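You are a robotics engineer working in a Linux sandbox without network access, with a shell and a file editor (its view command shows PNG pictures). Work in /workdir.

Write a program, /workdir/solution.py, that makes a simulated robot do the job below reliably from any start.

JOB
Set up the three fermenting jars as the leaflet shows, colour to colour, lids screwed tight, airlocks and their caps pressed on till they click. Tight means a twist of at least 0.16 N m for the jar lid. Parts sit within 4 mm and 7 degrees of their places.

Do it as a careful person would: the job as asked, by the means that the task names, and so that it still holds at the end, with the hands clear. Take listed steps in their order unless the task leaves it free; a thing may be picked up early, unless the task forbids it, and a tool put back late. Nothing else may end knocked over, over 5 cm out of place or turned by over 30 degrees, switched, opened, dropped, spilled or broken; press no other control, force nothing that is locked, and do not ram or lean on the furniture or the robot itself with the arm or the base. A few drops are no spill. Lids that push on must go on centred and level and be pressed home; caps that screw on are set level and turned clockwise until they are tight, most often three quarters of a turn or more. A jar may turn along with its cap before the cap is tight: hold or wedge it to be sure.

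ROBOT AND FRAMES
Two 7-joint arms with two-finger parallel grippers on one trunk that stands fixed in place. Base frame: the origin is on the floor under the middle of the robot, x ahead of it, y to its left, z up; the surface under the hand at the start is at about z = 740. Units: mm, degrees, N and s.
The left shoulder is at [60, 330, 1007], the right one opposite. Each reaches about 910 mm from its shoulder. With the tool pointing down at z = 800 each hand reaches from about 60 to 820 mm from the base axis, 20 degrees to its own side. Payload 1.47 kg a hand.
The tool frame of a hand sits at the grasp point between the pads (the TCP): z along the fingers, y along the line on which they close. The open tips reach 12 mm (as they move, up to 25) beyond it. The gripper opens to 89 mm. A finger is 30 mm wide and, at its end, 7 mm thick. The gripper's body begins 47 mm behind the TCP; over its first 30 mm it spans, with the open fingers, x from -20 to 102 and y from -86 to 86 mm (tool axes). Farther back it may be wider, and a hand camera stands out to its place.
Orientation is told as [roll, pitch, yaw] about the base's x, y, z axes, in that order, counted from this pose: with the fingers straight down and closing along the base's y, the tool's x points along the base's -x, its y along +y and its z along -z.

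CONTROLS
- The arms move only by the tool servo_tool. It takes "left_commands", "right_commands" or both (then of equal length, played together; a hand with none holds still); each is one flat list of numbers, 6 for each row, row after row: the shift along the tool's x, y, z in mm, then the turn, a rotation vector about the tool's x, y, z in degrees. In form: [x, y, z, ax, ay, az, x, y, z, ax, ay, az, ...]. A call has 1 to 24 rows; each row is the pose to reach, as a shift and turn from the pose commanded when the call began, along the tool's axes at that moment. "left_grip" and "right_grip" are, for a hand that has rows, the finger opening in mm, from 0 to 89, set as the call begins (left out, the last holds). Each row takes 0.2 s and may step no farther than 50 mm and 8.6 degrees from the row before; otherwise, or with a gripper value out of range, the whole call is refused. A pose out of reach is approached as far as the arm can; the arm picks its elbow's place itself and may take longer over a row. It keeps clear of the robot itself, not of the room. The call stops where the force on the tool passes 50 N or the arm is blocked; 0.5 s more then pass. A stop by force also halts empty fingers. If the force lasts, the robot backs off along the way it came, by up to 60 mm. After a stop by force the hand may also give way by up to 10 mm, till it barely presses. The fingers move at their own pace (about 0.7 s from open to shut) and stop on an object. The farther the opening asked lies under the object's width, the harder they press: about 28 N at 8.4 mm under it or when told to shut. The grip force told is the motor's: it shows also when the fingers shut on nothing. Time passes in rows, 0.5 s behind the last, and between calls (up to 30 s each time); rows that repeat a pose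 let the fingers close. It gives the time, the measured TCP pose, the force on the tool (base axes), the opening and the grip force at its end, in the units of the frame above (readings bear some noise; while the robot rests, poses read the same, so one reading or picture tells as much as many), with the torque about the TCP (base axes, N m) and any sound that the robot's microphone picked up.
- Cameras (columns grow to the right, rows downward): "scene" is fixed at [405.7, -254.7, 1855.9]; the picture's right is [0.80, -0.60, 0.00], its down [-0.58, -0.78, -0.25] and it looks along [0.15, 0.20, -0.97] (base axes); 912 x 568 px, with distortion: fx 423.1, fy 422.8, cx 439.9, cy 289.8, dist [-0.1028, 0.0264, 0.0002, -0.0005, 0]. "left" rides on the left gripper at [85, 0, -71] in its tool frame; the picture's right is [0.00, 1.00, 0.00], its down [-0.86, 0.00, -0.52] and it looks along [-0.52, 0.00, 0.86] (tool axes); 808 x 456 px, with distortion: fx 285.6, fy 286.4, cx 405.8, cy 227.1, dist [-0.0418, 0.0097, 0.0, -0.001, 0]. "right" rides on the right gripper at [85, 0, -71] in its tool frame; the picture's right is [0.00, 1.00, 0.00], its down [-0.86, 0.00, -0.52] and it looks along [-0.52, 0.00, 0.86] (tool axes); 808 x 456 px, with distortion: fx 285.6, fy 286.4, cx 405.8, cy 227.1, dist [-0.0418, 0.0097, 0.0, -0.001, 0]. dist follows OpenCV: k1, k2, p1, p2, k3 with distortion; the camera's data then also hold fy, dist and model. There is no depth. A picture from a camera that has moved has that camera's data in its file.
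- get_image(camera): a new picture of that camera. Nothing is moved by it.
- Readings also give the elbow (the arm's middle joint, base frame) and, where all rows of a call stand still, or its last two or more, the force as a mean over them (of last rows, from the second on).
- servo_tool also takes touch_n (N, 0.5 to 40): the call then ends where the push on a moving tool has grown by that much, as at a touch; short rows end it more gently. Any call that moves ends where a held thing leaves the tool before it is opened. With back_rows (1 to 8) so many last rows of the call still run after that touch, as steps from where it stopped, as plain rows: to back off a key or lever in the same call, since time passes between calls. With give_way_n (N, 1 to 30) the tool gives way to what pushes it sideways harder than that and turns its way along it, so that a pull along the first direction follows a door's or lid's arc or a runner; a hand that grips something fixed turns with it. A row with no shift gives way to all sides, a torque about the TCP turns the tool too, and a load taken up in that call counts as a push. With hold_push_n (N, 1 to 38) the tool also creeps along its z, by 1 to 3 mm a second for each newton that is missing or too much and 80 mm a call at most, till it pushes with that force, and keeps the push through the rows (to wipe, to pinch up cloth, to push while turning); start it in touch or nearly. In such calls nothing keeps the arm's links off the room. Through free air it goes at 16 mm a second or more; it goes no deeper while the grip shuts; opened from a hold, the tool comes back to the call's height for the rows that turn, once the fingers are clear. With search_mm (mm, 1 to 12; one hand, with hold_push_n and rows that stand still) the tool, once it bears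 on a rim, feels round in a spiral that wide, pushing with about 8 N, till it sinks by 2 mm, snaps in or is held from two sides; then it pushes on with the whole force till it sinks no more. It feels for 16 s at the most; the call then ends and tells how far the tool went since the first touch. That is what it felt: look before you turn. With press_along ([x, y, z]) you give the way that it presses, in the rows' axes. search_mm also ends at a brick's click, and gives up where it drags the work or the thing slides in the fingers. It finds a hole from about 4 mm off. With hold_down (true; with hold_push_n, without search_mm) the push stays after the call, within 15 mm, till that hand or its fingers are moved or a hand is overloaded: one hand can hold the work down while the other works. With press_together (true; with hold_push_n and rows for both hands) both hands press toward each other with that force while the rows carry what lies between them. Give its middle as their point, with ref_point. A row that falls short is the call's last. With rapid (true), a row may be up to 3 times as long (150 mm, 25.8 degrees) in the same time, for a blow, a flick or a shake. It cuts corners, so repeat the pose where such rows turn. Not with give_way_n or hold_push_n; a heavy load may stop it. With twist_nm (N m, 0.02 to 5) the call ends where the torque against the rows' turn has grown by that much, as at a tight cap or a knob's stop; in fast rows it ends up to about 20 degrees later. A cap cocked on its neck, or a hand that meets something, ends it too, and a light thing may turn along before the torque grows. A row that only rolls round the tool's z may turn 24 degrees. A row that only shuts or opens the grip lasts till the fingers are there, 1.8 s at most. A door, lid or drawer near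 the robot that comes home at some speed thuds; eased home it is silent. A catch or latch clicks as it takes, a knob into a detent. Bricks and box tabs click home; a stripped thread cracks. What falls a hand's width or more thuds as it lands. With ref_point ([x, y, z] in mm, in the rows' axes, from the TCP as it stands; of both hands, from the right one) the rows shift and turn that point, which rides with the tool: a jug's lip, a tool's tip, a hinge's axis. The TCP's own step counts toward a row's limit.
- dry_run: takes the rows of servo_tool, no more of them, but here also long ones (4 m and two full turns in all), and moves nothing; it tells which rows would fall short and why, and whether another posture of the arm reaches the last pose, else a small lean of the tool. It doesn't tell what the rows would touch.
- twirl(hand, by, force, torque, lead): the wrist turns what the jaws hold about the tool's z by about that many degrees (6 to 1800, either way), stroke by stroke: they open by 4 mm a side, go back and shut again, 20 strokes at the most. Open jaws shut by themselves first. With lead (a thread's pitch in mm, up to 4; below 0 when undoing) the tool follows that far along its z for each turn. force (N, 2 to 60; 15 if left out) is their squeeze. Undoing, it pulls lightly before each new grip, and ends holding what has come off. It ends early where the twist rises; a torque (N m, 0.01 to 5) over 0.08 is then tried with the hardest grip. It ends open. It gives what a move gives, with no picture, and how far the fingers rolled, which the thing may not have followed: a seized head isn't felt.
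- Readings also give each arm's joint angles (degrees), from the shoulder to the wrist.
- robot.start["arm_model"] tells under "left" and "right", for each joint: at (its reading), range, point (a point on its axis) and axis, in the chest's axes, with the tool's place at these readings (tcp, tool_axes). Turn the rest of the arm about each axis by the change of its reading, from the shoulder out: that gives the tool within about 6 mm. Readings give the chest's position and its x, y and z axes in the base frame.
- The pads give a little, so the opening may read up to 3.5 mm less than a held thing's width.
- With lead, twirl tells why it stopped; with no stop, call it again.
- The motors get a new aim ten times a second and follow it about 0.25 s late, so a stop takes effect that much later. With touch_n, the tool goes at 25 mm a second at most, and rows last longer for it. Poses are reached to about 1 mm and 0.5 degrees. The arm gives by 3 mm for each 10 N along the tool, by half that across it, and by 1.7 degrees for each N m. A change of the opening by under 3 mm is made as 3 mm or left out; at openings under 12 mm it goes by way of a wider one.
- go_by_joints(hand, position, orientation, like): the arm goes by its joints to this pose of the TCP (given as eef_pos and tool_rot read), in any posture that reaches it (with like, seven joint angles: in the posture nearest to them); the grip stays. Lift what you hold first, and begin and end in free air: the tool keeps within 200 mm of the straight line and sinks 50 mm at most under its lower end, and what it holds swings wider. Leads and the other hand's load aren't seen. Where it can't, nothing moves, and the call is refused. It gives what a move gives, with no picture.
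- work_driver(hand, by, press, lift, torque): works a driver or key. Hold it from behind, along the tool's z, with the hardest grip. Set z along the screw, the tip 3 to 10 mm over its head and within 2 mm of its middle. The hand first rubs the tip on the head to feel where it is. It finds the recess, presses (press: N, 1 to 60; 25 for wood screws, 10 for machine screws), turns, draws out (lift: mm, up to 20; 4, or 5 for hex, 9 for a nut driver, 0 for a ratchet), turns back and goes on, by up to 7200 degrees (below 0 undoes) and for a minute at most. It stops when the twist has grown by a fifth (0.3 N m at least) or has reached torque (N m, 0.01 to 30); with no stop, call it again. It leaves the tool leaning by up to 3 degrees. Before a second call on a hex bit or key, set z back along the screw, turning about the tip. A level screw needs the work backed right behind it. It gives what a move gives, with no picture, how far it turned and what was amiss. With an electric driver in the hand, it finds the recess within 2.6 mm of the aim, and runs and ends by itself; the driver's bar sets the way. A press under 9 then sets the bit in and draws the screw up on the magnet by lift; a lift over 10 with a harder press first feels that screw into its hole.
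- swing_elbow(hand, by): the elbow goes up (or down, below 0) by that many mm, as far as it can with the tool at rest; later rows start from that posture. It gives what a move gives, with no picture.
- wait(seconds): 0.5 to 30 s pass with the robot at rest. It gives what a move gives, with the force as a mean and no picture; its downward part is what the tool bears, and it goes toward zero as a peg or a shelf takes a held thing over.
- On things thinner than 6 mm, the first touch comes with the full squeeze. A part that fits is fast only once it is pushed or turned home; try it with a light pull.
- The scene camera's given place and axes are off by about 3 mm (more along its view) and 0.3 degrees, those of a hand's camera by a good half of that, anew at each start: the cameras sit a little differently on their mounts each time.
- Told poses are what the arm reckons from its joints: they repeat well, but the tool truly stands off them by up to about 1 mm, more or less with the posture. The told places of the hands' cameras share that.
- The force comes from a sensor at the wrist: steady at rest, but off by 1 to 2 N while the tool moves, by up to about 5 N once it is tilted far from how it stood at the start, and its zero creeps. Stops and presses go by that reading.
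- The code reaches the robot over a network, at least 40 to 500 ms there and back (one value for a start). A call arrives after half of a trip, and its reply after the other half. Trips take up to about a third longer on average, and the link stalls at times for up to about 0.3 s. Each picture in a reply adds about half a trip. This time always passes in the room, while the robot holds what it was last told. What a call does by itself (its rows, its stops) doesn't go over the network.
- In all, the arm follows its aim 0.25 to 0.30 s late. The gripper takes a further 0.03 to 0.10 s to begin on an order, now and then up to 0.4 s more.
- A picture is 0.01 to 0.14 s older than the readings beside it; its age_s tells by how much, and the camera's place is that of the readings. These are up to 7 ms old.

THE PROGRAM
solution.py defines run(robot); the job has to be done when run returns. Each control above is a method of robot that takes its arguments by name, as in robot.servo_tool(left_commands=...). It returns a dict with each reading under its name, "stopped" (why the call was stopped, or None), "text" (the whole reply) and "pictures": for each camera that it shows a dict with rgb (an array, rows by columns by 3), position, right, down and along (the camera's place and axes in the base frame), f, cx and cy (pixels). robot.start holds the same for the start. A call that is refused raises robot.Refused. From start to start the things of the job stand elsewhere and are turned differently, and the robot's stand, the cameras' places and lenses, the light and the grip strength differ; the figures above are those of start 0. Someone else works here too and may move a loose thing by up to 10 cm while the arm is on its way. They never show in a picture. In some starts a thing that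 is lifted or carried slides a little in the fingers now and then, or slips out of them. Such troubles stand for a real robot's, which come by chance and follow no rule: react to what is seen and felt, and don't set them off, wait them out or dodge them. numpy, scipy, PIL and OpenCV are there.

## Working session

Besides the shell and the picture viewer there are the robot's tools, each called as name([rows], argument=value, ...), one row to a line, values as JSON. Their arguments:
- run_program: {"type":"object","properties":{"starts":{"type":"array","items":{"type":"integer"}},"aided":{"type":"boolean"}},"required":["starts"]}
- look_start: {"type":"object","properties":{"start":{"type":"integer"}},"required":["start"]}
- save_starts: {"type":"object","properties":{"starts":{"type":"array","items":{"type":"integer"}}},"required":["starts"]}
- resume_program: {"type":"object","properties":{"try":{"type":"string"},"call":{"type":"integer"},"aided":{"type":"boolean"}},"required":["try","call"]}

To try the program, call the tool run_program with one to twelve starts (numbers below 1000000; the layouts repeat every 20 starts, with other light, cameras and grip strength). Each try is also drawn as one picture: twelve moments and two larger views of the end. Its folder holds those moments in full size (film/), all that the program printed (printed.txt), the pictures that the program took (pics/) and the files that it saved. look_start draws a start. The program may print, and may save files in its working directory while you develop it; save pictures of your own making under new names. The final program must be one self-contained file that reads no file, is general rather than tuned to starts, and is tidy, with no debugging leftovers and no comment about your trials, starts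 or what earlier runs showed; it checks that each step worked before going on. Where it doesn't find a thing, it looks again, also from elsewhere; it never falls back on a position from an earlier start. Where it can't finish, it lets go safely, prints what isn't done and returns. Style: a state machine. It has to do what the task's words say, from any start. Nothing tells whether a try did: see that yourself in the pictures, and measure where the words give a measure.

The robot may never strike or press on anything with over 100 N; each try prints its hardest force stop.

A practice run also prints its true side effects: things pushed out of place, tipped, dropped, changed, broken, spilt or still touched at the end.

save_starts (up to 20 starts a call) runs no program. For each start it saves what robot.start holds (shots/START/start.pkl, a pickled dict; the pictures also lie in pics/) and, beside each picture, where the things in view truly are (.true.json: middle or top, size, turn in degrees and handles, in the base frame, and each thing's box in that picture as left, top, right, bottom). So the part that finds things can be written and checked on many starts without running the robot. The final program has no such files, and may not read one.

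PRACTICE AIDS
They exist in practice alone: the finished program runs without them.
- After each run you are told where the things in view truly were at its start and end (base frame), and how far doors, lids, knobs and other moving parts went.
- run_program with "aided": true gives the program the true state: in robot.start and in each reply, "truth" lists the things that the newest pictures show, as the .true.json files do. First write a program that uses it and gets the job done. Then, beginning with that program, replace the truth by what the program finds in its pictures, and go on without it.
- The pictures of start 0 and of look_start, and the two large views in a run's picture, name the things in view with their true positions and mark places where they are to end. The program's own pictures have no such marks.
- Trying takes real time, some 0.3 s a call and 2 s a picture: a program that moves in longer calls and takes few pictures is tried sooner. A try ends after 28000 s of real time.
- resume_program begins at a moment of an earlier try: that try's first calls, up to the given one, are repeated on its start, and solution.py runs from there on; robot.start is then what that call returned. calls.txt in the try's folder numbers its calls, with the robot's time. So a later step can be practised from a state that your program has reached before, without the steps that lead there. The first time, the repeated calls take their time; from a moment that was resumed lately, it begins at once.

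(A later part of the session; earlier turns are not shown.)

```bash
cd /workdir; cat src/c_vision.py
```

```text
# ---------------------------------------------------------------- pictures

# Colours relative to the table's: a stretch in log(red / green) and log(blue / green), how far
# a colour may lie from it, and the range of its log brightness.
PALETTE = {
    "table": ((-0.02, -0.04), (0.0, 0.04), 0.04, (-0.4, 0.3)),
    "green": ((-0.68, -0.33), (-0.38, -0.05), 0.12, (-1.6, 0.3)),
    "purple": ((0.32, 0.85), (0.12, 0.60), 0.11, (-1.6, 0.3)),
    "orange": ((0.50, -0.62), (0.24, -0.22), 0.09, (-0.9, 0.4)),
    "cabbage": ((-0.23, -0.22), (-0.15, 0.00), 0.05, (-0.7, 0.5)),
    "beetroot": ((0.15, 0.22), (0.90, 0.60), 0.13, (-1.8, -0.25)),
    "carrot": ((0.15, -0.12), (0.42, -0.60), 0.10, (-0.9, 0.3)),
    "brown": ((0.11, -0.04), (0.20, -0.18), 0.05, (-0.8, 0.1)),
    "walnut": ((0.26, -0.03), (0.40, -0.22), 0.08, (-1.6, -0.5)),
    "stone": ((-0.06, 0.11), (-0.10, 0.18), 0.035, (-0.5, 0.5)),
    "white": ((-0.11, 0.23), (-0.15, 0.29), 0.04, (0.05, 1.0)),
    "paper": ((-0.08, 0.17), (-0.15, 0.28), 0.05, (-0.7, 0.8)),
    "black": ((-0.12, 0.25), (0.00, 0.05), 0.18, (-4.0, -0.6)),
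    "shade": ((0.00, 0.00), (0.25, -0.25), 0.20, (-4.0, -0.6)),
}
SIGHT_STEPS = np.cumsum(np.linspace(1.2, 12, 26))
ON_TABLE = np.array([8, 8, 0.01, 0.01, 0.01, 15])
FREE = np.array([4, 4, 4, 5, 5, 10])
MOUNT_SLACK = np.array([1.5, 1.5, 3.0, 0.2, 0.2, 0.2])


def sample(image, pixels):
    """The image at pixels (rows x columns x 2), interpolated."""
    return cv2.remap(image, pixels.astype(np.float32), None, cv2.INTER_LINEAR)


class Camera:
    """What has been learnt about a camera: how it sits on its mount, and the table's colour."""

    def __init__(self):
        self.error = np.zeros(6)
        self.table_colours = []


class Shot:
    """A picture from a hand's camera."""

    def __init__(self, picture, camera, opening):
        self.camera, self.picture = camera, picture
        axes = np.transpose([picture[name] for name in ("right", "down", "along")])
        self.told = pose(picture["position"], orthogonal(axes))
        self.rgb = cv2.GaussianBlur(picture["rgb"].astype(np.float32), (0, 0), 0.7)
        self.tones = self.rgb @ np.float32([[0.3, 0.8, 0.4], [0.5, -0.8, 0.4], [0.2, 0, -0.8]])
        self.recalibrate()
        self.clear = self.mask_hand(opening)
        self.note_table()
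        self.likeness = {}

    def recalibrate(self):
        self.pose = nudged(self.told, self.camera.error)
        self.place = self.pose[:3, 3]

    def through_lens(self, local):
        picture = self.picture
        k1, k2, p1, p2, k3 = picture["dist"]
        depth = np.maximum(local[..., 2], 0.35 * norm(local) + 1e-6)
        x, y = local[..., 0] / depth, local[..., 1] / depth
        square = x * x + y * y
        scale = 1 + square * (k1 + square * (k2 + square * k3))
        return np.stack(
            [picture["cx"] + picture["f"] * (x * scale + 2 * p1 * x * y + p2 * (square + 2 * x * x)),
             picture["cy"] + picture["fy"] * (y * scale + p1 * (square + 2 * y * y) + 2 * p2 * x * y)],
            -1)

    def project(self, points):
        return self.through_lens((points - self.place) @ self.pose[:3, :3])

    def slopes(self, points):
        """How the pixels of points move with them (points x 2 x 3)."""
        moved = self.project(points[:, None] + 0.1 * np.eye(3)) - self.project(points)[:, None]
        return 10 * moved.transpose(0, 2, 1)

    def mask_hand(self, opening):
        mask = np.zeros(self.rgb.shape[:2], np.uint8)
        mask[3:-24, 3:-3] = 1
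        for piece in finger_pieces(opening):
            pixels = self.through_lens(apply(inverse(CAMERA_MOUNT), skin(piece, 30)))
            cv2.fillConvexPoly(mask, cv2.convexHull(pixels.round().astype(np.int32)), 0)
        return cv2.erode(mask, np.ones((7, 7), np.uint8)).astype(bool)

    def without(self, things):
        """The pixels that show neither the hand nor one of the things."""
        mask = self.clear.astype(np.uint8)
        for thing in things:
            pixels = self.project(apply(thing.pose, thing.shape.points))
            cv2.fillConvexPoly(mask, cv2.convexHull(pixels.round().astype(np.int32)), 0)
        return mask

    def at(self, image, pixels):
        """The image at the nearest pixels; those outside count as its border."""
        columns = pixels[..., 0].round().clip(0, image.shape[1] - 1).astype(int)
        rows = pixels[..., 1].round().clip(0, image.shape[0] - 1).astype(int)
        return image[rows, columns]

    def note_table(self):
        pixels = self.project(table_grid((300, 800), (-450, 450), 10).reshape(-1, 3))
        colours = self.at(self.rgb, pixels[self.at(self.clear, pixels)])
        if len(colours) > 600:
            self.camera.table_colours.append(np.median(colours, 0))

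    @cached_property
    def shades(self):
        """Each pixel's colour and brightness, relative to the table around it."""
        logs = np.log((self.rgb + 6) / np.float32(np.median(self.camera.table_colours, 0) + 6))
        red, blue, bright = logs[..., 0] - logs[..., 1], logs[..., 2] - logs[..., 1], logs.mean(2)
        table = ((np.hypot(red, blue) < 0.08) & self.clear).astype(np.float32)[::4, ::4]
        around = (cv2.GaussianBlur(bright[::4, ::4] * table, (0, 0), 10)
                  / (cv2.GaussianBlur(table, (0, 0), 10) + 0.01))
        return red, blue, bright - cv2.resize(around, bright.shape[::-1])

    def colour(self, name):
        """How much each pixel looks like a colour of the palette, from 0 to 1."""
        if name not in self.likeness:
            start, end, width, (dark, light) = PALETTE[name]
            red, blue, bright = self.shades
            red, blue, line = red - start[0], blue - start[1], np.float32(end) - np.float32(start)
            share = ((red * line[0] + blue * line[1]) / (line @ line)).clip(0, 1)
            off = ((red - share * line[0]) ** 2 + (blue - share * line[1]) ** 2) / width ** 2
            off += ((bright - bright.clip(dark, light)) / 0.15) ** 2
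            self.likeness[name] = (np.exp(-off / 2) * self.clear).astype(np.float32)
        return self.likeness[name]

    @cached_property
    def grain(self):
        """The direction of the edges near each pixel as a doubled angle, by their strength."""
        sharp = self.tones - cv2.GaussianBlur(self.tones, (0, 0), 3)
        across, down = (cv2.Sobel(sharp, cv2.CV_32F, *order) / 8 for order in ((1, 0), (0, 1)))
        xx, yy, xy = (across * across).sum(2), (down * down).sum(2), (across * down).sum(2)
        xx, yy, xy = (cv2.GaussianBlur(part, (0, 0), 1.0) for part in (xx, yy, xy))
        grain = np.stack([xx - yy, 2 * xy], 2) / (xx + yy + 4)[..., None]
        return cv2.GaussianBlur(grain, (0, 0), 0.8) * self.clear[..., None]

    def find_edges(self, pixels, normals, reach):
        """How far along each normal the nearest clear edge lies (pixels), and its strength."""
        steps = np.arange(-2 * reach - 3, 2 * reach + 3.5) / 2
        tones = sample(self.tones, pixels[:, None] + normals[:, None] * steps[:, None])
        change, steps = norm(tones[:, 2:] - tones[:, :-2]), steps[2:-2]
        before, middle, after = change[:, :-2], change[:, 1:-1], change[:, 2:]
        strength = np.where((middle >= before) & (middle >= after), middle ** 2 / (middle ** 2 + 25), 0)
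        best = np.argmax(strength * middle ** 0.5 * np.exp(-(steps / reach) ** 2), 1)
        chosen = np.arange(len(pixels)), best
        fine = (after - before) / np.maximum(4 * middle - 2 * (before + after), 1e-6)
        return steps[best] + 0.5 * fine[chosen].clip(-0.5, 0.5), strength[chosen]


def table_grid(xs, ys, spacing, height=TABLE):
    return np.stack(np.meshgrid(np.arange(*xs, spacing), np.arange(*ys, spacing), [height],
                                indexing="ij"), -1)[:, :, 0].astype(float)


# ---------------------------------------------------------------- matching shapes to pictures

Outline = namedtuple("Outline", "points pixels normals share")


def in_sight(shot, points, others):
    """Which points neither the hand nor one of the other things hides."""
    seen = shot.at(shot.clear, shot.project(points))
    rays = unit(shot.place - points)
    for other in others:
        offsets = other.middle - points
        along = np.sum(offsets * rays, 1)
        near = seen & (norm(offsets - along.clip(0)[:, None] * rays) < other.shape.size)
        if near.any():
            spread = along[near, None] + np.linspace(-1, 1, 24) * other.shape.size
            steps = np.hstack([np.tile(SIGHT_STEPS[:8], (near.sum(), 1)), spread.clip(2)])
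            probes = points[near, None] + rays[near, None] * steps[..., None]
            seen[near] = ~other.shape.hides(apply(inverse(other.pose), probes)).any(1)
    return seen


def outline(shot, shape, frame, others=()):
    """The edges that a shape shows in a picture, and what share of them isn't hidden."""
    eye = apply(inverse(frame), shot.place)
    points, tangents = shape.edges(eye)
    facing = ~shape.hides(points[:, None] + unit(eye - points)[:, None] * SIGHT_STEPS[:, None]).any(1)
    points, tangents = apply(frame, points[facing]), tangents[facing] @ frame[:3, :3].T
    seen = in_sight(shot, points, others)
    points, tangents = points[seen], tangents[seen]
    pixels = shot.project(points)
    along = unit(shot.project(points + 0.2 * tangents) - pixels)
    return Outline(points, pixels, along[:, ::-1] * (1, -1), seen.mean())


def worth(shot, shape, frame, others=()):
    """How good a look a picture gives of a shape: whole and near is best."""
    middle = apply(frame, shape.middle)
    points = apply(frame, shape.points[::max(1, len(shape.points) // 24)])
    return in_sight(shot, points, others).mean() ** 2 / max(norm(middle - shot.place), 200) ** 2


def best_shots(shots, shape, frame, others, count):
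    values = np.array([worth(shot, shape, frame, others) for shot in shots])
    return [shots[i] for i in np.argsort(-values)[:count] if values[i] > 0.2 * values.max()]


def scores(shots, shape, frame, others, shifts=np.zeros((1, 3))):
    """How well edges and colours match, from 0 to 1, for a shape shifted in a number of ways."""
    edges, colours, count, spots = 0.0, 0.0, 20.0, 1.0
    for shot in shots:
        line = outline(shot, shape, frame, others)
        pixels = line.pixels + np.einsum("pij,sj->spi", shot.slopes(line.points), shifts)
        x, y = line.normals.T
        edges += np.einsum("spi,pi->s", shot.at(shot.grain, pixels), np.c_[x * x - y * y, 2 * x * y])
        count += len(x)
        for colour, points in shape.spots:
            points = apply(frame, points)
            points = points[in_sight(shot, points, others)]
            colours += shot.at(shot.colour(colour), shot.project(points + shifts[:, None])).sum(1)
            spots += len(points)
    return np.maximum(edges / count, 0) * np.sqrt(colours / spots + 0.02)


def adjust(looks, others, cameras=(), axes=np.eye(3), reaches=(5, 3, 2, 1.5, 1.5)):
    """Moves things, and the given cameras on their mounts, till the edges fit the pictures.

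    A look is a thing, its shots and how far it may shift and turn along the given axes.
    """
    slack = np.concatenate([look[2] for look in looks] + [MOUNT_SLACK] * len(cameras))
    total = np.concatenate([np.zeros(6 * len(looks))] + [camera.error for camera in cameras])
    for reach in reaches:
        normal, pull = np.diag(1 / slack ** 2), -total / slack ** 2
        for index, (thing, shots, _) in enumerate(looks):
            for shot in shots:
                line = outline(shot, thing.shape, thing.pose, [o for o in others if o is not thing])
                if len(line.points) < 6:
                    continue
                offsets, strength = shot.find_edges(line.pixels, line.normals, reach)
                weights = strength / (1 + (2.5 * offsets / reach) ** 2) / (0.5 * reach) ** 2
                slopes = np.einsum("pi,pij->pj", line.normals, shot.slopes(line.points))
                rows = leverage(line.points, slopes, thing.middle, axes)
                columns = 6 * index + np.arange(6)
                if shot.camera in cameras:
                    rows = np.c_[rows, -leverage(line.points, slopes, shot.place, shot.pose[:3, :3])]
                    columns = np.r_[columns, 6 * (len(looks) + cameras.index(shot.camera)) + np.arange(6)]
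                normal[np.ix_(columns, columns)] += (rows.T * weights) @ rows
                pull[columns] += rows.T @ (weights * offsets)
        steps = np.linalg.solve(normal, pull)
        total += steps
        for (thing, _, _), step in zip(looks, steps.reshape(-1, 6)):
            about = pose(thing.middle, axes)
            thing.pose = nudged(about, step) @ inverse(about) @ thing.pose
        for camera, error in zip(cameras, total[6 * len(looks):].reshape(-1, 6)):
            camera.error = error.copy()
        for shot in {shot for look in looks for shot in look[1]}:
            shot.recalibrate()


def leverage(points, slopes, centre, axes):
    return np.c_[slopes @ axes, np.radians(np.cross(points - centre, slopes)) @ axes]


def resting_turns(shape, rest, step):
    """The yaws at which a resting shape looks different, so that its ends move by a step."""
    period = shape.period if abs(rest[2, 2]) > 0.99 else 360
    count = max(1, int(np.radians(period) * shape.size / step))
    return np.arange(count) * period / count


class Chart:
    """What the shots show of an area of the table, where no known thing is in the way."""

    CELL = 4

    def __init__(self, shots, area, known):
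        self.shots, self.open = shots, [shot.without(known) for shot in shots]
        self.grid = table_grid(*area, self.CELL)
        self.sights, self.shares = {}, {}

    def sight(self, level):
        """For each shot the pixels of the grid at a height, and how much each of them counts."""
        if level not in self.sights:
            points = (self.grid + UP * level).astype(np.float32)
            self.sights[level] = []
            for shot, mask in zip(self.shots, self.open):
                pixels = shot.project(points).astype(np.float32)
                near = sample(mask, pixels) * (350 / norm(points - shot.place).clip(300)) ** 3
                self.sights[level].append((shot, pixels, near.astype(np.float32)))
        return self.sights[level]

    def share(self, colour, height):
        """How much of a colour shows at each place of the grid, at some height over the table."""
        level = 14 * round(height / 14)
        if (colour, level) not in self.shares:
            sights = self.sight(level)
            total = sum(near * sample(shot.colour(colour), pixels) for shot, pixels, near in sights)
            share = total / (0.1 + sum(near for _, _, near in sights))
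            self.shares[colour, level] = cv2.GaussianBlur(share, (0, 0), 0.7)
        return self.shares[colour, level]

    def pattern(self, colour, points):
        """For each place of the grid, the share of a colour at points given relative to it."""
        total = 0.0
        for x, y, height in points:
            shift = np.float32([[1, 0, round(-y / self.CELL)], [0, 1, round(-x / self.CELL)]])
            total += cv2.warpAffine(self.share(colour, height), shift, self.grid.shape[1::-1],
                                    flags=cv2.INTER_NEAREST)
        return total / len(points)

    def seeds(self, shape, rest, count):
        """The places where the colours of a resting shape show best, with table around them."""
        outward = np.array(dots(1, 0, 12))
        extents = apply(rest, shape.points) @ outward.T
        around = (apply(rest, shape.points)[extents.argmax(0)] + 10 * outward) * (1, 1, 0)
        under = apply(rest, 0.8 * shape.points[::8] + 0.2 * shape.middle) * (1, 1, 0)
        peaks = 0.0
        for yaw in resting_turns(shape, rest, 10):
            frame = upright(0, yaw)
            shares = [self.pattern(colour, apply(frame @ rest, points)) + 0.02
                      for colour, points in shape.spots]
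            footprint = (self.pattern("table", apply(frame, around))
                         * (1 - self.pattern("table", apply(frame, under))))
            peaks = np.maximum(peaks, np.prod(shares, 0) ** (1 / len(shares)) * footprint)
        peaks[:6] = peaks[-6:] = peaks[:, :6] = peaks[:, -6:] = 0
        found, least = [], max(0.3 * peaks.max(), 0.015)
        while len(found) < count and peaks.max() > least:
            found.append(self.grid[np.unravel_index(peaks.argmax(), peaks.shape)])
            peaks[norm(self.grid - found[-1]) < 16] = 0
        return found

    def table_area(self):
        """The ranges in x and y over which the table shows."""
        table = self.share("table", 0) > 0.5
        return np.array([np.array(places[count > 0.25 * count.max()][[0, -1]]) for places, count in
                         ((self.grid[:, 0, 0], table.sum(1)), (self.grid[0, :, 1], table.sum(0)))])


def match(shots, shape, rest, place, others, radius=15.0, spacing=2.5):
    """The score and the pose of the best fit of a shape that rests near a place."""
    frames = [upright(place, yaw) @ rest for yaw in resting_turns(shape, rest, 2.5 * spacing)]
    shots = best_shots(shots, shape, frames[0], others, 3)
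    if not shots:
        return 0.0, frames[0]
    frames.sort(key=lambda frame: -colour_share(shots, shape, frame))
    shifts = table_grid((-radius, radius + 1), (-radius, radius + 1), spacing, 0).reshape(-1, 3)
    table = np.array([scores(shots, shape, frame, others, shifts) for frame in frames[:16]])
    turn_index, shift_index = np.unravel_index(table.argmax(), table.shape)
    trial = Thing("trial", shape)
    trial.pose = shifted(frames[turn_index], shifts[shift_index])
    adjust([(trial, shots, ON_TABLE)], others)
    return scores(shots, shape, trial.pose, others)[0], trial.pose


def colour_share(shots, shape, frame):
    return sum(shot.at(shot.colour(colour), shot.project(apply(frame, points))).sum(dtype=float)
               for shot in shots for colour, points in shape.spots)


def share_at(shots, colour, points):
    """How much of a colour the shots show at points, on average."""
    pixels = [(shot, shot.project(points)) for shot in shots]
    return (sum(shot.at(shot.colour(colour), at) for shot, at in pixels)
            / (0.5 + sum(shot.at(shot.clear, at).astype(int) for shot, at in pixels)))
```

```bash
cd /workdir; cat src/d_world.py src/e_arm.py
```

```text
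# ---------------------------------------------------------------- what is where

FOUND = 0.2
MOVED_BY = 130.0


def square(centre, reach):
    return np.array([(middle - reach, middle + reach) for middle in centre[:2]])


class World:
    """The things of the job, as far as they have been found."""

    def __init__(self):
        self.leaflet, self.rack = Thing("leaflet", LEAFLET), Thing("rack", RACK)
        self.stand = Thing("stand", STAND)
        self.jars = [Thing(FILLINGS[c] + " jar", jar_shape(c)) for c in COLOURS]
        self.weights = [Thing("weight", WEIGHT) for _ in COLOURS]
        self.lids = [Thing(c + " lid", lid_shape(c)) for c in COLOURS]
        self.cups = [Thing(c + " airlock", cup_shape(c)) for c in COLOURS]
        self.bells = [Thing("bell", BELL) for _ in COLOURS]
        self.caps = [Thing(c + " cap", cap_shape(c)) for c in COLOURS]
        self.slate, self.tamper = Thing("slate", SLATE), Thing("tamper", TAMPER)
        self.parts = [*self.jars, *self.weights, *self.lids, *self.cups, *self.bells, *self.caps,
                      self.slate, self.tamper]
        self.things = [self.leaflet, self.stand, self.rack, *self.parts]
        self.on_stand = []
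        self.table = np.array([(150.0, 1150.0), (-900.0, 900.0)])

    def known(self, *besides):
        return [thing for thing in self.things if thing.pose is not None and thing not in besides]

    def missing(self):
        return [thing for thing in (self.stand, *self.parts) if thing.pose is None]

    def seek_leaflet(self, shots):
        """Finds the leaning sheet as paper with bare table before its lower edge."""
        paper = apply(LEAFLET.rests[0], LEAFLET.spots[0][1])
        before = [(x, -15, 0) for x in np.linspace(-200, 200, 9)]
        area, yaws = self.table, np.arange(-130, -49, 20)
        for spacing in (30, 6):
            places = table_grid(*area, spacing).reshape(-1, 1, 3)
            shares = [share_at(shots, "paper", places + apply(upright(0, yaw), paper)).mean(1)
                      * share_at(shots, "table", places + apply(upright(0, yaw), before)).mean(1)
                      for yaw in yaws]
            best_yaw, best_place = np.unravel_index(np.argmax(shares), np.shape(shares))
            place, yaw = places[best_place, 0], yaws[best_yaw]
            area, yaws = square(place, 45), yaw + np.arange(-12, 13, 3)
        if np.max(shares) > 0.12:
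            self.leaflet.pose = upright(place, yaw) @ LEAFLET.rests[0]
            adjust([(self.leaflet, shots, ON_TABLE * 3)], [], reaches=(14, 10, 7, 5, 3, 2))

    def seek(self, things, shots, area=None, spare=3):
        """Gives those things that have no place the best free ones that the shots show."""
        things = [thing for thing in things if thing.pose is None]
        if not things:
            return
        area = self.table if area is None else area.clip(*self.table.T[..., None])
        others, offers = self.known(), []
        chart = Chart(shots, area, others)
        for shape, count in Counter(thing.shape for thing in things).items():
            for rest in shape.rests:
                for place in chart.seeds(shape, rest, count + spare):
                    offers.append((*match(shots, shape, rest, place, others), shape))
        for score, frame, shape in sorted(offers, key=lambda offer: -offer[0]):
            thing = next((t for t in things if t.shape is shape and t.pose is None), None)
            if thing and score > FOUND and self.is_free(shape, frame):
                thing.pose, thing.score = frame, score

    def seek_all(self, shots):
        if self.leaflet.pose is None:
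            self.seek_leaflet(shots)
        self.seek([self.stand], shots)
        for spare in (2, 5, 9):
            self.seek([self.rack, *self.parts], shots, spare=spare)

    def is_free(self, shape, frame):
        points = apply(frame, np.vstack([(shape.points + shape.middle) / 2, shape.middle]))
        return all(other.distance(points).min() > 0 for other in self.known())

    def calibrate(self, shots):
        """Fits the things near a camera and its place on its mount together."""
        looks = [(thing, [shot for shot in shots if norm(thing.middle - shot.place) < 420], ON_TABLE)
                 for thing in self.known(self.leaflet, *self.on_stand)]
        adjust(looks, self.known(), [shots[0].camera], reaches=(3, 3, 2, 2, 1.5, 1.5))
        for shot in shots:
            shot.recalibrate()

    def measure(self, thing, shots, slack=ON_TABLE, axes=np.eye(3)):
        """Fits a thing anew where it is thought to be. Tells whether it is there."""
        before, others = thing.pose, self.known(thing)
        adjust([(thing, shots, slack)], others, axes=axes)
        thing.score = scores(shots, thing.shape, thing.pose, others)[0]
        if thing.score < FOUND:
            thing.pose = before
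        elif thing is self.stand:
            self.carry_along(before)
        return thing.score >= FOUND

    def carry_along(self, before):
        """Moves the parts on the stand as the stand has moved from an earlier pose."""
        for part in self.on_stand:
            part.pose = self.stand.pose @ inverse(before) @ part.pose

    def follow(self, thing, shots):
        """Finds a loose thing where it was or where it has been moved. Tells whether it did."""
        if self.measure(thing, shots):
            return True
        before, area = thing.pose, square(thing.middle, MOVED_BY + thing.shape.size)
        riders = self.on_stand if thing is self.stand else []
        poses = [rider.pose for rider in riders]
        for unknown in (thing, *riders):
            unknown.pose = None
        self.seek([thing], shots, area)
        found = thing.pose is not None
        if not found:
            thing.pose = before
        for rider, frame in zip(riders, poses):
            rider.pose = thing.pose @ inverse(before) @ frame
        return found

    def refresh(self, shot, *besides):
        """Keeps track of the loose things that a picture shows well."""
        for thing in self.known(self.leaflet, *self.on_stand, *besides):
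            if worth(shot, thing.shape, thing.pose, self.known(thing)) > 0.5 / 330 ** 2:
                self.follow(thing, [shot])

    def clearance(self, points, *besides):
        """How far each set of points stays from the things, up to 30 mm."""
        flat = points.reshape(-1, 3)
        distances = np.full(len(flat), 30.0)
        for thing in self.known(*besides):
            extent = apply(thing.pose, thing.shape.points)
            near = np.flatnonzero(flat[:, 2] < extent[:, 2].max() + 30)
            for axis in (0, 1):
                near = near[abs(flat[near, axis] - thing.middle[axis]) < thing.shape.size + 30]
            margin = 12 if thing is self.leaflet else 0
            distances[near] = np.minimum(distances[near], thing.distance(flat[near]) - margin)
        return distances.reshape(points.shape[:-1]).min(-1)

    def roof(self, points, *besides):
        """The height at which points pass over everything, even if it has been moved a little."""
        roof = np.full(len(points), TABLE + 30)
        for thing in self.known(self.leaflet, *besides):
            top = apply(thing.pose, thing.shape.points)[:, 2].max()
            near = norm(points[:, :2] - thing.middle[:2]) < thing.shape.size + 80
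            roof[near] = roof[near].clip(top + 14)
        if self.leaflet.pose is not None:
            ground = upright(self.leaflet.pose[:3, 3], heading(self.leaflet.pose[:3, 0]))
            x, y, _ = apply(inverse(ground), points).T
            slope = np.where(abs(x) < 245, TABLE + ((y + 25) * np.tan(np.radians(60))).clip(0, 290), 0)
            roof = np.maximum(roof, slope)
        return roof


# ---------------------------------------------------------------- an arm

FLANGE, WRIST_OFFSET, ARM_LENGTH = 247.0, 76.0, 648.5
BODY = np.vstack([skin(piece, 16) for piece in BODY_PIECES]
                 + [dots(46, -back, 12) for back in range(160, 300, 22)])


@cache
def hand_points(opening):
    return np.vstack([BODY, *(skin(piece, 8) for piece in finger_pieces(opening))])


def placed(frames, points):
    """The points as each of the frames carries them (frames x points x 3)."""
    frames = np.asarray(frames)
    return points @ frames[..., :3, :3].swapaxes(-1, -2) + frames[..., None, :3, 3]


def line(start, end, step, sweep=None):
    """Poses from one to another, a step apart at most, turning by the sweep about the vertical."""
    (yaw, lean), (end_yaw, end_lean) = yaw_and_lean(start[:3, :3]), yaw_and_lean(end[:3, :3])
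    sweep = wrap(end_yaw - yaw) if sweep is None else sweep
    shift = end[:3, 3] - start[:3, 3]
    count = int(1 + max(norm(shift) / step, np.hypot(sweep, norm(end_lean - lean)) / 7.5))
    return [pose(start[:3, 3] + share * shift,
                 tool_axes(yaw + share * sweep, lean + share * (end_lean - lean)))
            for share in np.arange(1, count + 1) / count]


class Linkage:
    """The joints of an arm: what it reaches, and how it will move to get there."""

    def __init__(self, start, side):
        model = start["arm_model"][side]
        chest = pose(start["chest position"], orthogonal(np.transpose(start["chest axes"])))
        self.sign = 1 if side == "left" else -1
        self.places = apply(chest, model["point"])
        self.axes = unit(np.array(model["axis"]) @ chest[:3, :3].T)
        self.tool = chest @ pose(model["tcp"], orthogonal(np.transpose(model["tool_axes"])))
        self.readings, self.limits = np.array(model["at"]), np.array(model["range"]).T
        self.shoulder = self.places[0]

    def to_flange(self, frames):
        return frames[..., :3, 3] - FLANGE * frames[..., :3, 2] - self.shoulder

    def spare_reach(self, frames):
        span = self.to_flange(frames)
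        along = np.sum(span * frames[..., :3, 2], -1)
        across = np.sqrt(np.sum(span ** 2, -1) - along ** 2)
        return ARM_LENGTH - np.hypot(along, across - WRIST_OFFSET)

    def twist(self, frames):
        """About how far the wrist is turned from the middle of its range."""
        x, z = frames[..., :3, 0], frames[..., :3, 2]
        level = x - (z - UP) * (x[..., 2] / (z[..., 2] - 1 - 1e-9))[..., None]
        return wrap(heading(level) - heading(self.to_flange(frames)))

    def within_reach(self, frame):
        inward = -unit(self.to_flange(frame) * (1, 1, 0))
        while self.spare_reach(frame) < 1:
            frame = shifted(frame, inward)
        return frame

    def chain(self, joints):
        """The tool's pose, and the places and the axes of the joints, at given readings."""
        axes, shift, places, directions = np.eye(3), np.zeros(3), [], []
        turns = turn(self.axes * (joints - self.readings)[:, None])
        for place, axis, own in zip(self.places, self.axes, turns):
            places.append(axes @ place + shift)
            directions.append(axes @ axis)
            axes = axes @ own
            shift = places[-1] - axes @ place
        return pose(shift, axes) @ self.tool, np.array(places), np.array(directions)

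    def elbow_swing(self, places):
        """The elbow's angle from its highest place, the way it swings, and its radius."""
        span = unit(places[4] - self.shoulder)
        out = places[3] - self.shoulder
        out = out - span * (out @ span)
        top = unit(UP - span * span[2])
        angle = np.degrees(np.arctan2(np.cross(out, top) @ span, out @ top))
        return angle, unit(np.cross(span, out)), norm(out)

    def follow(self, joints, goal, elbow_up):
        """The joints after the least motion to a pose nearby, with the elbow raised or left free."""
        for _ in range(3):
            tool, places, axes = self.chain(joints)
            effects = np.vstack([np.cross(axes, tool[:3, 3] - places).T, 300 * axes.T])
            errors = np.r_[goal[:3, 3] - tool[:3, 3],
                           300 * np.radians(turn_vector(goal[:3, :3] @ tool[:3, :3].T))]
            if elbow_up:
                angle, way, radius = self.elbow_swing(places)
                effect = np.cross(axes, places[3] - places) @ way * (np.arange(7) < 3)
                effects = np.vstack([effects, 0.1 * effect])
                errors = np.r_[errors, 0.1 * np.clip(np.radians(angle) * radius, -12, 12)]
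            damped = effects @ effects.T + 15 ** 2 * np.eye(len(errors))
            joints = joints + np.degrees(effects.T @ np.linalg.solve(damped, errors))
        return joints

    def forearm(self, joints):
        """The middles of balls, 50 mm in radius, that cover the wrist and the forearm."""
        _, places, axes = self.chain(joints)
        along = unit(places[3] - places[4])
        along = axes[4] * np.sign(axes[4] @ along)
        return [places[4] + back * along + aside * axes[5]
                for back in range(0, 340, 55) for aside in (-45, 0, 45)]


class Arm:
    """An arm with its hand and camera, and what the hand holds."""

    def __init__(self, robot, side, world):
        self.robot, self.side, self.world = robot, side, world
        self.linkage, self.camera = Linkage(robot.start, side), Camera()
        self.sign = self.linkage.sign
        self.load = self.hold = None
        self.clicked = False
        self.read(robot.start)
        self.aim = self.at

    def read(self, reply):
        side = self.side
        axes = Rotation.from_euler("xyz", reply[side + "_tool_rot"], degrees=True).as_matrix()
        self.at = pose(reply[side + "_eef_pos"], axes @ TOOL_DOWN)
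        self.joints = np.array(reply[side + "_joint angles"])
        self.opening, self.force = reply[side + "_opening"], np.array(reply[side + "_wrist_force"])
        self.clicked |= any(word in str(reply.get("heard")) for word in ("snap", "click"))
        if self.load:
            self.load.pose = self.at @ self.hold
        return reply

    def servo(self, frames, grip=None, **options):
        """Plays poses as rows. Tells why it was stopped, if it was."""
        rows = np.concatenate([step_between(self.aim, frame) for frame in frames])
        options[self.side + "_commands"] = rows.tolist()
        if grip is not None:
            options[self.side + "_grip"] = float(np.clip(grip, 0, 89))
        stopped = self.read(self.robot.servo_tool(**options))["stopped"]
        self.aim = self.at if stopped else frames[-1]
        return stopped

    def move(self, frames, grip=None):
        """Follows poses through free air, and keeps the elbow up and away from the room."""
        while frames:
            self.raise_elbow()
            rows = frames[:self.safe_rows(frames[:22])]
            frames = frames[len(rows):]
            stopped = self.servo(rows + rows[-1:] * (0 if frames else 2), grip)
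            if stopped or norm(self.at[:3, 3] - self.aim[:3, 3]) > (15 if frames else 5):
                self.aim = self.at
                raise Trouble(f"the {self.side} arm did not get there ({stopped})")

    def raise_elbow(self):
        places = self.linkage.chain(self.joints)[1]
        angle, _, radius = self.linkage.elbow_swing(places)
        if abs(angle) > 30 or self.sign * places[3, 1] > 410:
            drop = radius * (1 - np.cos(np.radians(angle)))
            self.read(self.robot.swing_elbow(hand=self.side, by=float(drop + 10)))

    def safe_rows(self, frames):
        joints = self.joints
        for count, frame in enumerate(frames):
            joints = self.linkage.follow(joints, frame, elbow_up=False)
            places = self.linkage.chain(joints)[1]
            if count and (abs(self.linkage.elbow_swing(places)[0]) > 45
                          or self.sign * places[3, 1] > 450):
                return count
        return len(frames)

    def outline(self):
        """Points all over the hand and its load, in the tool's frame."""
        points = hand_points(round(self.opening))
        return np.vstack([points, apply(self.hold, self.load.shape.points)]) if self.load else points

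    def route(self, goal, step=40.0):
        """Poses that lead up, across above everything, and down to the goal."""
        linkage, start = self.linkage, self.aim
        wrist = self.sign * self.joints[6]
        sweep = (linkage.twist(goal) - wrist - wrap(linkage.twist(start) - wrist)
                 + heading(linkage.to_flange(goal)) - heading(linkage.to_flange(start)))
        ends = [start, goal]
        while True:
            across = [linkage.within_reach(frame) for frame in [ends[0], *line(*ends, step, sweep)]]
            points = placed(across, self.outline()[::3]).reshape(-1, 3)
            lack = np.max(self.world.roof(points, self.load) - points[:, 2])
            if lack < 2:
                break
            level = min(end[2, 3] for end in ends) + min(lack, 25)
            ends = [shifted(end, UP * max(level - end[2, 3], 0)) for end in ends]
        corners = [start, *map(linkage.within_reach, line(start, ends[0], step)), *across,
                   *map(linkage.within_reach, line(ends[1], goal, step)), goal]
        return [frame for here, there in zip(corners, corners[1:])
                if np.abs(here - there).max() > 1e-3 for frame in line(here, there, 48)] or [goal]

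    def can_follow(self, frames, *besides):
        """Whether the joints allow the poses, with the forearm clear of things."""
        joints, balls = self.joints, []
        for frame in frames:
            joints = self.linkage.follow(joints, frame, elbow_up=True)
            miss = step_between(self.linkage.chain(joints)[0], frame)
            low, high = self.linkage.limits
            if norm(miss) > 8 or np.any(joints < low + 8) or np.any(joints > high - 8):
                return False
            balls += self.linkage.forearm(joints)
        balls = np.array(balls)
        return balls[:, 2].min() > TABLE + 55 and all(
            thing.distance(balls).min() > 50 for thing in self.world.known(self.load, *besides))

    def go(self, goal, grip=None):
        self.move(self.route(goal, 32.0 if self.load else 45.0), grip)

    def step_to(self, goal, grip=None):
        self.move(line(self.aim, goal, 25), grip)

    def rise(self, by):
        self.move([self.linkage.within_reach(frame)
                   for frame in line(self.aim, shifted(self.aim, UP * by), 20)])

    def lower(self, by, force, step=4.0):
        """Goes straight down till it touches with a force. Tells whether it did."""
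        start = self.aim
        frames = line(start, shifted(start, -UP * by), max(step, by / 21))
        stopped = self.servo(frames + frames[-1:], touch_n=force)
        if stopped and "touch" in stopped:
            self.aim = shifted(start, UP * (self.at[2, 3] - start[2, 3]))
        elif stopped:
            raise Trouble(f"the {self.side} hand was stopped ({stopped})")
        return bool(stopped)

        self.servo([self.aim] * 2, opening)

    def let_go(self, opening):
        self.load = None
        self.set_grip(opening)

    def look(self):
        reply = self.read(self.robot.get_image(camera=self.side))
        self.aim = self.at
        return Shot(reply["pictures"][self.side], self.camera, self.opening)

    def park(self):
        goal = pose((470, 460 * self.sign, 1010), tool_axes(180 + 18 * self.sign))
        if norm(self.aim[:3, 3] - goal[:3, 3]) > 20:
            self.go(goal)
```

```bash
cd /workdir; cat dev/vis.py; echo ------; cat /tmp/t.py; echo ------; cat solution.py; echo -----; cat dev/xlib.py; echo ----; cat dev/geo.py; cat shots/0/*.true.json | head -c 100; ls shots/0 shots/0/pics
```

```text
import sys,glob,pickle,json,time
sys.path.insert(0,'/workdir/dev')
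for f in sorted(glob.glob('/workdir/src/[a-d]_*.py')): exec(compile(open(f).read(),f,'exec'))
from PIL import Image
np.set_printoptions(suppress=True,linewidth=170,precision=2)
def truth(s):
    seen={}
    for c in ('scene','left','right'):
        for t in json.load(open(f'/workdir/shots/{s%20}/pics/000_{c}.true.json'))['things']: seen[(t['name'],tuple(t['centre']))]=t
    return list(seen.values())
def draw(shot,things,s=1,box=None,others=None):
    im=shot.picture['rgb'].copy()
    im[~shot.clear]=im[~shot.clear]//2+np.uint8([60,0,0])
    x0,y0,x1,y1=box or (0,0,808,456)
    im=cv2.resize(im[y0:y1,x0:x1],None,fx=s,fy=s,interpolation=cv2.INTER_CUBIC)
    for t in things:
        L=outline(shot,t.shape,t.pose,[o for o in (others or things) if o is not t])
        for p in L.pixels: cv2.circle(im,tuple((((p-(x0,y0)+0.5)*s-0.5)*16).round().astype(int)),12,(0,255,255),-1,cv2.LINE_AA,4)
    return im
def crop(shot,t,others,s=4,r=None):
    c=shot.project(t.middle); r=r or int(t.shape.size*286/norm(t.middle-shot.place)*1.3+4)
    x0,y0=int(max(0,c[0]-r)),int(max(0,c[1]-r))
    return draw(shot,[t],s,(x0,y0,min(808,x0+2*r),min(456,y0+2*r)),others)
def grid(ims,cols,out='/tmp/s.png'):
    h=max(i.shape[0] for i in ims); w=max(i.shape[1] for i in ims)
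    W=np.zeros((h*((len(ims)+cols-1)//cols),w*cols,3),np.uint8)
    for k,i in enumerate(ims): W[k//cols*h:k//cols*h+i.shape[0],k%cols*w:k%cols*w+i.shape[1]]=i
    Image.fromarray(W).save(out)
def load_survey(s):
    d=pickle.load(open(sorted(glob.glob(f'/workdir/runs/01[01]_start{s}/shots.pkl'))[-1],'rb'))
    cams={'left':Camera(),'right':Camera()}
    return [Shot(q['pic'],cams[q['side']],q['opening']) for q in d['shots'] if q['tag']!='start'],cams
def report(w,s):
    T=truth(s); out=[]
    for t in w.things:
        if t.pose is None: out.append(f'!!{t.name} MISSING'); continue
        c=t.middle; near=min(T,key=lambda q:norm(c[:2]-q['centre'][:2])); d=norm(c[:2]-near['centre'][:2])
        out.append(f"{t.name}:{getattr(t,'score',0):.2f}"+(f"/{d:.1f}" if d<25 else f"@{c[0]:.0f},{c[1]:.0f}"))
    for q in T:
        if min(norm(t.middle[:2]-q['centre'][:2]) for t in w.known())>4: out.append(f"!!unmatched {q['name']} {q['centre']}")
    print(s,' '.join(out))
------
exec(open('/workdir/dev/vis.py').read())
for s in map(int,sys.argv[1:]):
    t0=time.time(); shots,cams=load_survey(s); w=World(); t1=time.time()
    w.table=Chart(shots,w.table,[]).table_area(); print(w.table.ravel(),end=' '); w.seek_leaflet(shots); t2=time.time()
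    w.seek([w.stand],shots); t3=time.time()
    w.seek(w.parts,shots); print('miss',[t.name for t in w.parts if t.pose is None]); w.seek([t for t in w.things[2:] if t.pose is None],shots); t4=time.time()
    w.calibrate(shots[:8]); w.calibrate(shots[8:]); t5=time.time()
    print(np.diff([t0,t1,t2,t3,t4,t5]),cams['left'].error,cams['right'].error,w.leaflet.pose[:3,3],heading(w.leaflet.pose[:3,0]))
    report(w,s)
    pickle.dump(([t.pose for t in w.things],cams['left'].error,cams['right'].error),open(f'/tmp/w{s}.pkl','wb'))
grid([draw(shots[i],w.known()) for i in (1,2,5,8,9,14)],2)
------
"""Sets up three fermenting jars as the leaflet shows.

The job is a state machine (class Job). It surveys the table with the hand cameras, calibrates
them on what it has found, and works through the leaflet: jars, weights, lids, airlock cups,
bells, caps, slate and tamper. Each part is looked at, picked, checked in the hand, fitted and
checked in its place. Parts that no single grip can take to their place are first set down nearer.

Units are mm, degrees and N. Poses are 4 x 4 matrices in the base frame.
"""
import itertools
from collections import namedtuple

import cv2
import numpy as np
from scipy.spatial.transform import Rotation

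TABLE = 740.0
UP = np.array([0.0, 0.0, 1.0])
TOOL_DOWN = np.diag([-1.0, 1.0, -1.0])


class Trouble(Exception):
    """A step did not go as planned."""


# ---------------------------------------------------------------- geometry

def turn(vector):
    return Rotation.from_rotvec(np.asarray(vector, float), degrees=True).as_matrix()


def turn_vector(matrix):
    return Rotation.from_matrix(matrix).as_rotvec(degrees=True)


def pose(place=(0, 0, 0), axes=None):
    result = np.eye(4)
    result[:3, 3] = place
    if axes is not None:
        result[:3, :3] = axes
    return result


def upright(place, yaw=0.0):
    return pose(place, turn(UP * yaw))


def inverse(frame):
    return pose(-frame[:3, :3].T @ frame[:3, 3], frame[:3, :3].T)


def apply(frame, points):
    return np.asarray(points, float) @ frame[:3, :3].T + frame[:3, 3]


def shifted(frame, by):
    return pose(frame[:3, 3] + by, frame[:3, :3])


def nudged(frame, step):
    """The frame after a shift and a turn (six numbers) along its own axes."""
    return frame @ pose(step[:3], turn(step[3:]))


def step_between(start, end):
    change = inverse(start) @ end
    return np.r_[change[:3, 3], turn_vector(change[:3, :3])]


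def norm(vectors):
    return np.linalg.norm(vectors, axis=-1)


def unit(vectors):
    return vectors / np.maximum(norm(vectors), 1e-9)[..., None]


def wrap(angle, period=360.0):
    return (angle + period / 2) % period - period / 2


def heading(vector):
    return np.degrees(np.arctan2(vector[..., 1], vector[..., 0]))


def towards(angle):
    return np.array([np.cos(np.radians(angle)), np.sin(np.radians(angle)), 0.0])


def angle_between(first, second):
    return np.degrees(np.arccos(np.clip(np.sum(unit(first) * unit(second), -1), -1, 1)))


def swing(start, end):
    """The smallest turn that takes one direction to another, as a rotation vector."""
    return unit(np.cross(start, end)) * angle_between(start, end)


def tool_axes(yaw, lean=(0, 0, 0)):
    return turn(lean) @ turn(UP * yaw) @ TOOL_DOWN


def yaw_and_lean(axes):
    lean = swing(-UP, axes[:, 2])
    return heading(-(turn(-lean) @ axes)[:, 0]), lean
class Arm:
    def __init__(self, robot, side):
        self.robot, self.side = robot, side
        self.sign = 1 if side == "left" else -1
        self.shoulder = np.array([60.0, 330.0 * self.sign, 1007.0])
        self.read(robot.start)
        self.aim = self.at
    def read(self, reply):
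        side = self.side
        axes = Rotation.from_euler("xyz", reply[side + "_tool_rot"], degrees=True).as_matrix()
        self.at = pose(reply[side + "_eef_pos"], axes @ TOOL_DOWN)
        self.joints = reply[side + "_joint angles"]; self.opening=reply[side+"_opening"]; self.reply=reply
    def bearing(self, f):
        return heading(f[:3, 3] - 247 * f[:3, 2] - self.shoulder)
    def move(self, goal):
        y0,l0=yaw_and_lean(self.aim[:3,:3]); y1,l1=yaw_and_lean(goal[:3,:3])
        j=self.sign*self.joints[6]; b0,b1=self.bearing(self.aim),self.bearing(goal)
        dy=wrap(y1-b1-180)+b1-(j+wrap(y0-b0-180-j))-b0
        d=goal[:3,3]-self.aim[:3,3]
        n=int(max(1,np.ceil(norm(d)/45),np.ceil(np.hypot(dy,norm(l1-l0))/8.3)))
        P=[pose(self.aim[:3,3]+d*u,tool_axes(y0+dy*u,l0+(l1-l0)*u)) for u in np.arange(1,n+1)/n]
        while P:
            c,P=P[:20],P[20:]
            rows=[step_between(self.aim,q) for q in c+[c[-1]]*(0 if P else 2)]
            r=self.robot.servo_tool(**{self.side+'_commands':np.concatenate(rows).tolist()})
            self.read(r); self.aim=c[-1]
            if r['stopped'] or norm(self.at[:3,3]-self.aim[:3,3])>5:
                print('MISS',self.side,goal[:3,3],self.at[:3,3],r['text'][-300:]); self.aim=self.at; break
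shots=[]
def shot(a,tag):
    p=a.robot.get_image(camera=a.side)['pictures'][a.side]
    shots.append(dict(tag=tag,side=a.side,opening=a.opening,at=a.at,pic=dict(p),joints=a.joints,elbow=a.reply[a.side+'_elbow']))
def run(robot):
    import pickle
    L,R=Arm(robot,'left'),Arm(robot,'right')
    for a in (L,R): shots.append(dict(tag='start',side=a.side,opening=a.opening,at=a.at,pic=dict(robot.start['pictures'][a.side])))
    st=[t for t in robot.start['truth'] if t['name']=='jar stand'][0]
    def park(a): a.move(pose([330,380*a.sign,1000],tool_axes(180)))
    park(R)
    for a in (L,R):
        s=a.sign
        for x,y,yaw in ((680,330 if s>0 else 430,90),(620,80,90),(600,50,270),(680,330 if s>0 else 450,270),(450,250 if s>0 else 330,180)):
            a.move(pose([x,y*s,1000],tool_axes(yaw*s))); shot(a,'survey')
        c=np.array(st['centre'],float); c[2]=900
        d=c-a.shoulder; d[2]=0
        if norm(d)>660: c=c-unit(d)*(norm(d)-660)
        a.move(shifted(pose(c,tool_axes(180)),[0,0,60]))
        b=heading(d)
        for psi in (-120,0,120):
            a.move(pose(c,tool_axes(b+180+psi))); shot(a,'close')
        a.move(shifted(a.aim,[0,0,60])); park(a)
    pickle.dump(dict(shots=shots,truth=robot.start['truth']),open('shots.pkl','wb'))
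-----
import numpy as np, cv2, pickle, time, json
from scipy.spatial.transform import Rotation as Rot
R0=np.diag([-1.,1,-1])
SH={'left':np.array([60,330,1007.]),'right':np.array([60,-330,1007.])}
def rpy(r,p,y): return Rot.from_euler('xyz',[r,p,y],degrees=True).as_matrix()@R0
def to_rpy(R): return Rot.from_matrix(R@R0).as_euler('xyz',degrees=True)
def wrap(a,m=360): return (a+m/2)%m-m/2
def join(tilt,yaw): return Rot.from_rotvec([tilt[0],tilt[1],0],degrees=True).as_matrix()@rpy(0,0,yaw)
def split(R):
    z=R[:,2]; ax=np.cross([0,0,-1.],z); s=np.linalg.norm(ax)
    t=ax/max(s,1e-9)*np.degrees(np.arctan2(s,-z[2]))
    M=Rot.from_rotvec(-t,degrees=True).as_matrix()@R@R0
    return t[:2],np.degrees(np.arctan2(M[1,0],M[0,0]))
def az(h,p,R):
    w=p-247*R[:,2]-SH[h]; return np.degrees(np.arctan2(w[1],w[0]))
CAM=np.array([85,0,-71.]); ALONG=np.array([-0.5166,0,0.8563])
def viewpose(target,dist,elev,yaw):
    R=rpy(0,-(90-elev-31.1),yaw)
    c=np.array(target,float)-dist*(R@ALONG)
    return c-R@CAM,R
class X:
    def __init__(s,robot):
        s.r=robot; s.last=robot.start; s.n=0
        if 'left_eef_pos' not in s.last: s.last=robot.wait(seconds=0.5)
    def pose(s,h):
        return np.array(s.last[h+'_eef_pos'],float), rpy(*s.last[h+'_tool_rot'])
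    def say(s,h,tag):
        L=s.last
        extra=[l for l in L['text'].split('\n') if not l.startswith(('clock','left_','right_','chest','left joints','right joints'))]
        print(f"{L['clock']:.0f}",tag,h[0],L[h+'_eef_pos'],L[h+'_tool_rot'],'F',L[h+'_wrist_force'],'M',L[h+'_moment'],'o',L[h+'_opening'],L[h+'_finger_force'],'j',[int(v) for v in L[h+'_joint angles']],extra or '')
    def rows(s,h,rows,grip=None,tag='rows',**kw):
        a={h+'_commands':[float(v) for v in np.concatenate(rows)]}
        if grip is not None: a[h+'_grip']=grip
        s.last=s.r.servo_tool(**a,**kw)
        if tag: s.say(h,tag)
        return s.last
    def move(s,h,p,R=None,grip=None,step=40,astep=8,hold=2,**kw):
        p=np.array(p,float); p0,Ra=s.pose(h)
        if R is None: R=Ra
        t0,y0=split(Ra); t1,y1=split(R)
        j7=s.last[h+'_joint angles'][6]*(1 if h=='left' else -1)
        ps0=j7+wrap(y0-az(h,p0,Ra)-180-j7); ps1=wrap(y1-az(h,p,R)-180)
        dy=ps1+az(h,p,R)-ps0-az(h,p0,Ra)
        if abs(wrap(dy))<25: dy=wrap(dy)
        n=int(max(1,np.ceil(np.linalg.norm(p-p0)/step),np.ceil(np.hypot(dy,np.linalg.norm(t1-t0))/astep)))
        P=[(p0+(p-p0)*u,join(t0+(t1-t0)*u,y0+dy*u)) for u in np.arange(1,n+1)/n]
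        while P:
            pa,Ra=s.pose(h); c,P=P[:20],P[20:]
            rows=[np.r_[Ra.T@(q-pa),Rot.from_matrix(Ra.T@Q).as_rotvec(degrees=True)] for q,Q in c]
            rows+=[rows[-1]]*(hold if not P else 1)
            s.rows(h,rows,grip,None,**kw)
            if s.last['stopped']: break
        s.say(h,'move' if np.linalg.norm(s.pose(h)[0]-p)<2 else f'MISS {p.round(0)}')
        return s.last
    def by(s,h,d,**kw): return s.move(h,s.pose(h)[0]+d,**kw)
    def grip(s,h,w): return s.rows(h,[np.zeros(6)]*2,w,'grip')
    def shot(s,c,name=None):
        r=s.r.get_image(camera=c)
        p=r['pictures'][c]
        name=name or f'{c}{s.n}'; s.n+=1
        pickle.dump({'pic':dict(p),'truth':r.get('truth'),'read':{k:v for k,v in s.last.items() if k not in('pictures','truth')}},open(f'x_{name}.pkl','wb'))
        return p
def tip(w): return 25.2-55+np.sqrt(55**2-((w-17)/2)**2)
_a=np.radians(-99); EX=np.array([np.cos(_a),np.sin(_a)]); EY=np.array([-np.sin(_a),np.cos(_a)])
def sp(x,z,y=4): return np.r_[np.array([620.4,-50])+x*EX+y*EY,z]
def fine(x,h,p,R):
    x.move(h,p,R)
    for i in range(2):
        q,Q=x.pose(h)
        if np.linalg.norm(q-p)<0.35: break
        x.move(h,p,R)
def pick(x,h,name,xy,ztip,w,yaw,zs=930):
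    R=rpy(0,0,yaw); p=np.r_[xy,ztip+tip(w)]
    x.move(h,[*xy,zs],R,grip=min(89,w+22)); x.move(h,p+[0,0,60],R); x.shot(h,name+'_pre')
    x.move(h,p,R,step=20); x.grip(h,max(0,w-10)); x.shot(h,name+'_gripped'); x.move(h,[*xy,zs],R); x.shot(h,name+'_held')
    return p[2]-740
def down(x,h,d,f=4,**k):
    x.by(h,[0,0,-d],touch_n=f,step=3,hold=0,**k)
----
import numpy as np, cv2, json, pickle
from PIL import Image
def load(path):
    c=json.load(open(path.replace('.png','.json'))); c['rgb']=np.array(Image.open(path).convert('RGB'))
    return c
def K(c): return np.array([[c['f'],0,c['cx']],[0,c['fy'],c['cy']],[0,0,1.]])
def Rc(c): return np.array([c['right'],c['down'],c['along']],float)
def ray(c,uv):
    uv=np.array(uv,float).reshape(-1,1,2)
    n=cv2.undistortPointsIter(uv,K(c),np.array(c['dist'],float),None,None,(3,30,1e-9)).reshape(-1,2)
    d=np.c_[n,np.ones(len(n))]@Rc(c)
    return d
def onz(c,uv,z):
    d=ray(c,uv); p=np.array(c['position'])
    return p+d*((z-p[2])/d[:,2:3])
def proj(c,P):
    P=np.array(P,float); q=(P-np.array(c['position']))@Rc(c).T
    x=q[...,0]/q[...,2]; y=q[...,1]/q[...,2]; k1,k2,p1,p2,k3=c['dist']; r=x*x+y*y
    s=1+k1*r+k2*r*r+k3*r**3
    return np.stack([c['f']*(x*s+2*p1*x*y+p2*(r+2*x*x))+c['cx'],c['fy']*(y*s+p1*(r+2*y*y)+2*p2*x*y)+c['cy']],-1)
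def tri(*obs):
    A=np.zeros((3,3));b=np.zeros(3)
    for c,uv in obs:
        d=ray(c,uv)[0]; d/=np.linalg.norm(d); M=np.eye(3)-np.outer(d,d); A+=M; b+=M@np.array(c['position'])
    return np.linalg.solve(A,b)
def pk(run,n):
    import glob
    return pickle.load(open(glob.glob(f'/workdir/runs/{run:03d}_*/x_{n}.pkl')[0],'rb'))['pic']
def rect(c,o,ex,ey,xr,yr,s=4,grid=10,gain=1.3):
    xs=np.arange(xr[0],xr[1],1/s); ys=np.arange(yr[1],yr[0],-1/s)
    P=np.array(o,float)+xs[None,:,None]*np.array(ex,float)+ys[:,None,None]*np.array(ey,float)
    uv=proj(c,P).astype(np.float32)
    im=cv2.remap(c['rgb'],uv[...,0],uv[...,1],cv2.INTER_CUBIC)
    im=np.clip(im*gain,0,255).astype(np.uint8)
    if grid:
        for x in range(int(np.ceil(xr[0]/grid))*grid,int(xr[1]),grid):
            u=int(round((x-xr[0])*s)); im[::4,u]=(0,255,255)
            cv2.putText(im,str(x),(u-8,10),0,0.33,(255,255,255),1)
        for y in range(int(np.floor(yr[0]/grid+1))*grid,int(yr[1]),grid):
            v=int(round((yr[1]-y)*s)); im[v,::4]=(0,255,255)
            cv2.putText(im,str(y),(0,v+3),0,0.33,(255,255,255),1)
    return im
def side(c,o,xr,zr,s=8,grid=5,**k):
    d=np.array(o,float)-np.array(c['position']); d[2]=0; d/=np.linalg.norm(d)
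    return rect(c,o,[d[1],-d[0],0],[0,0,1],xr,zr,s,grid,**k)
def cat(ims,out,axis=1):
    if axis==1:
        h=max(i.shape[0] for i in ims); ims=[np.pad(i,((0,h-i.shape[0]),(0,4),(0,0))) for i in ims]
    else:
        w=max(i.shape[1] for i in ims); ims=[np.pad(i,((0,4),(0,w-i.shape[1]),(0,0))) for i in ims]
    r=np.concatenate(ims,axis)
    if out: Image.fromarray(r).save(out)
    return r
shots/0:
pics
start.pkl

shots/0/pics:
000_left.json
000_left.png
000_left.true.json
000_right.json
000_right.png
000_right.true.json
000_scene.json
000_scene.png
000_scene.true.jsoncat: 'shots/0/*.true.json': No such file or directory
```

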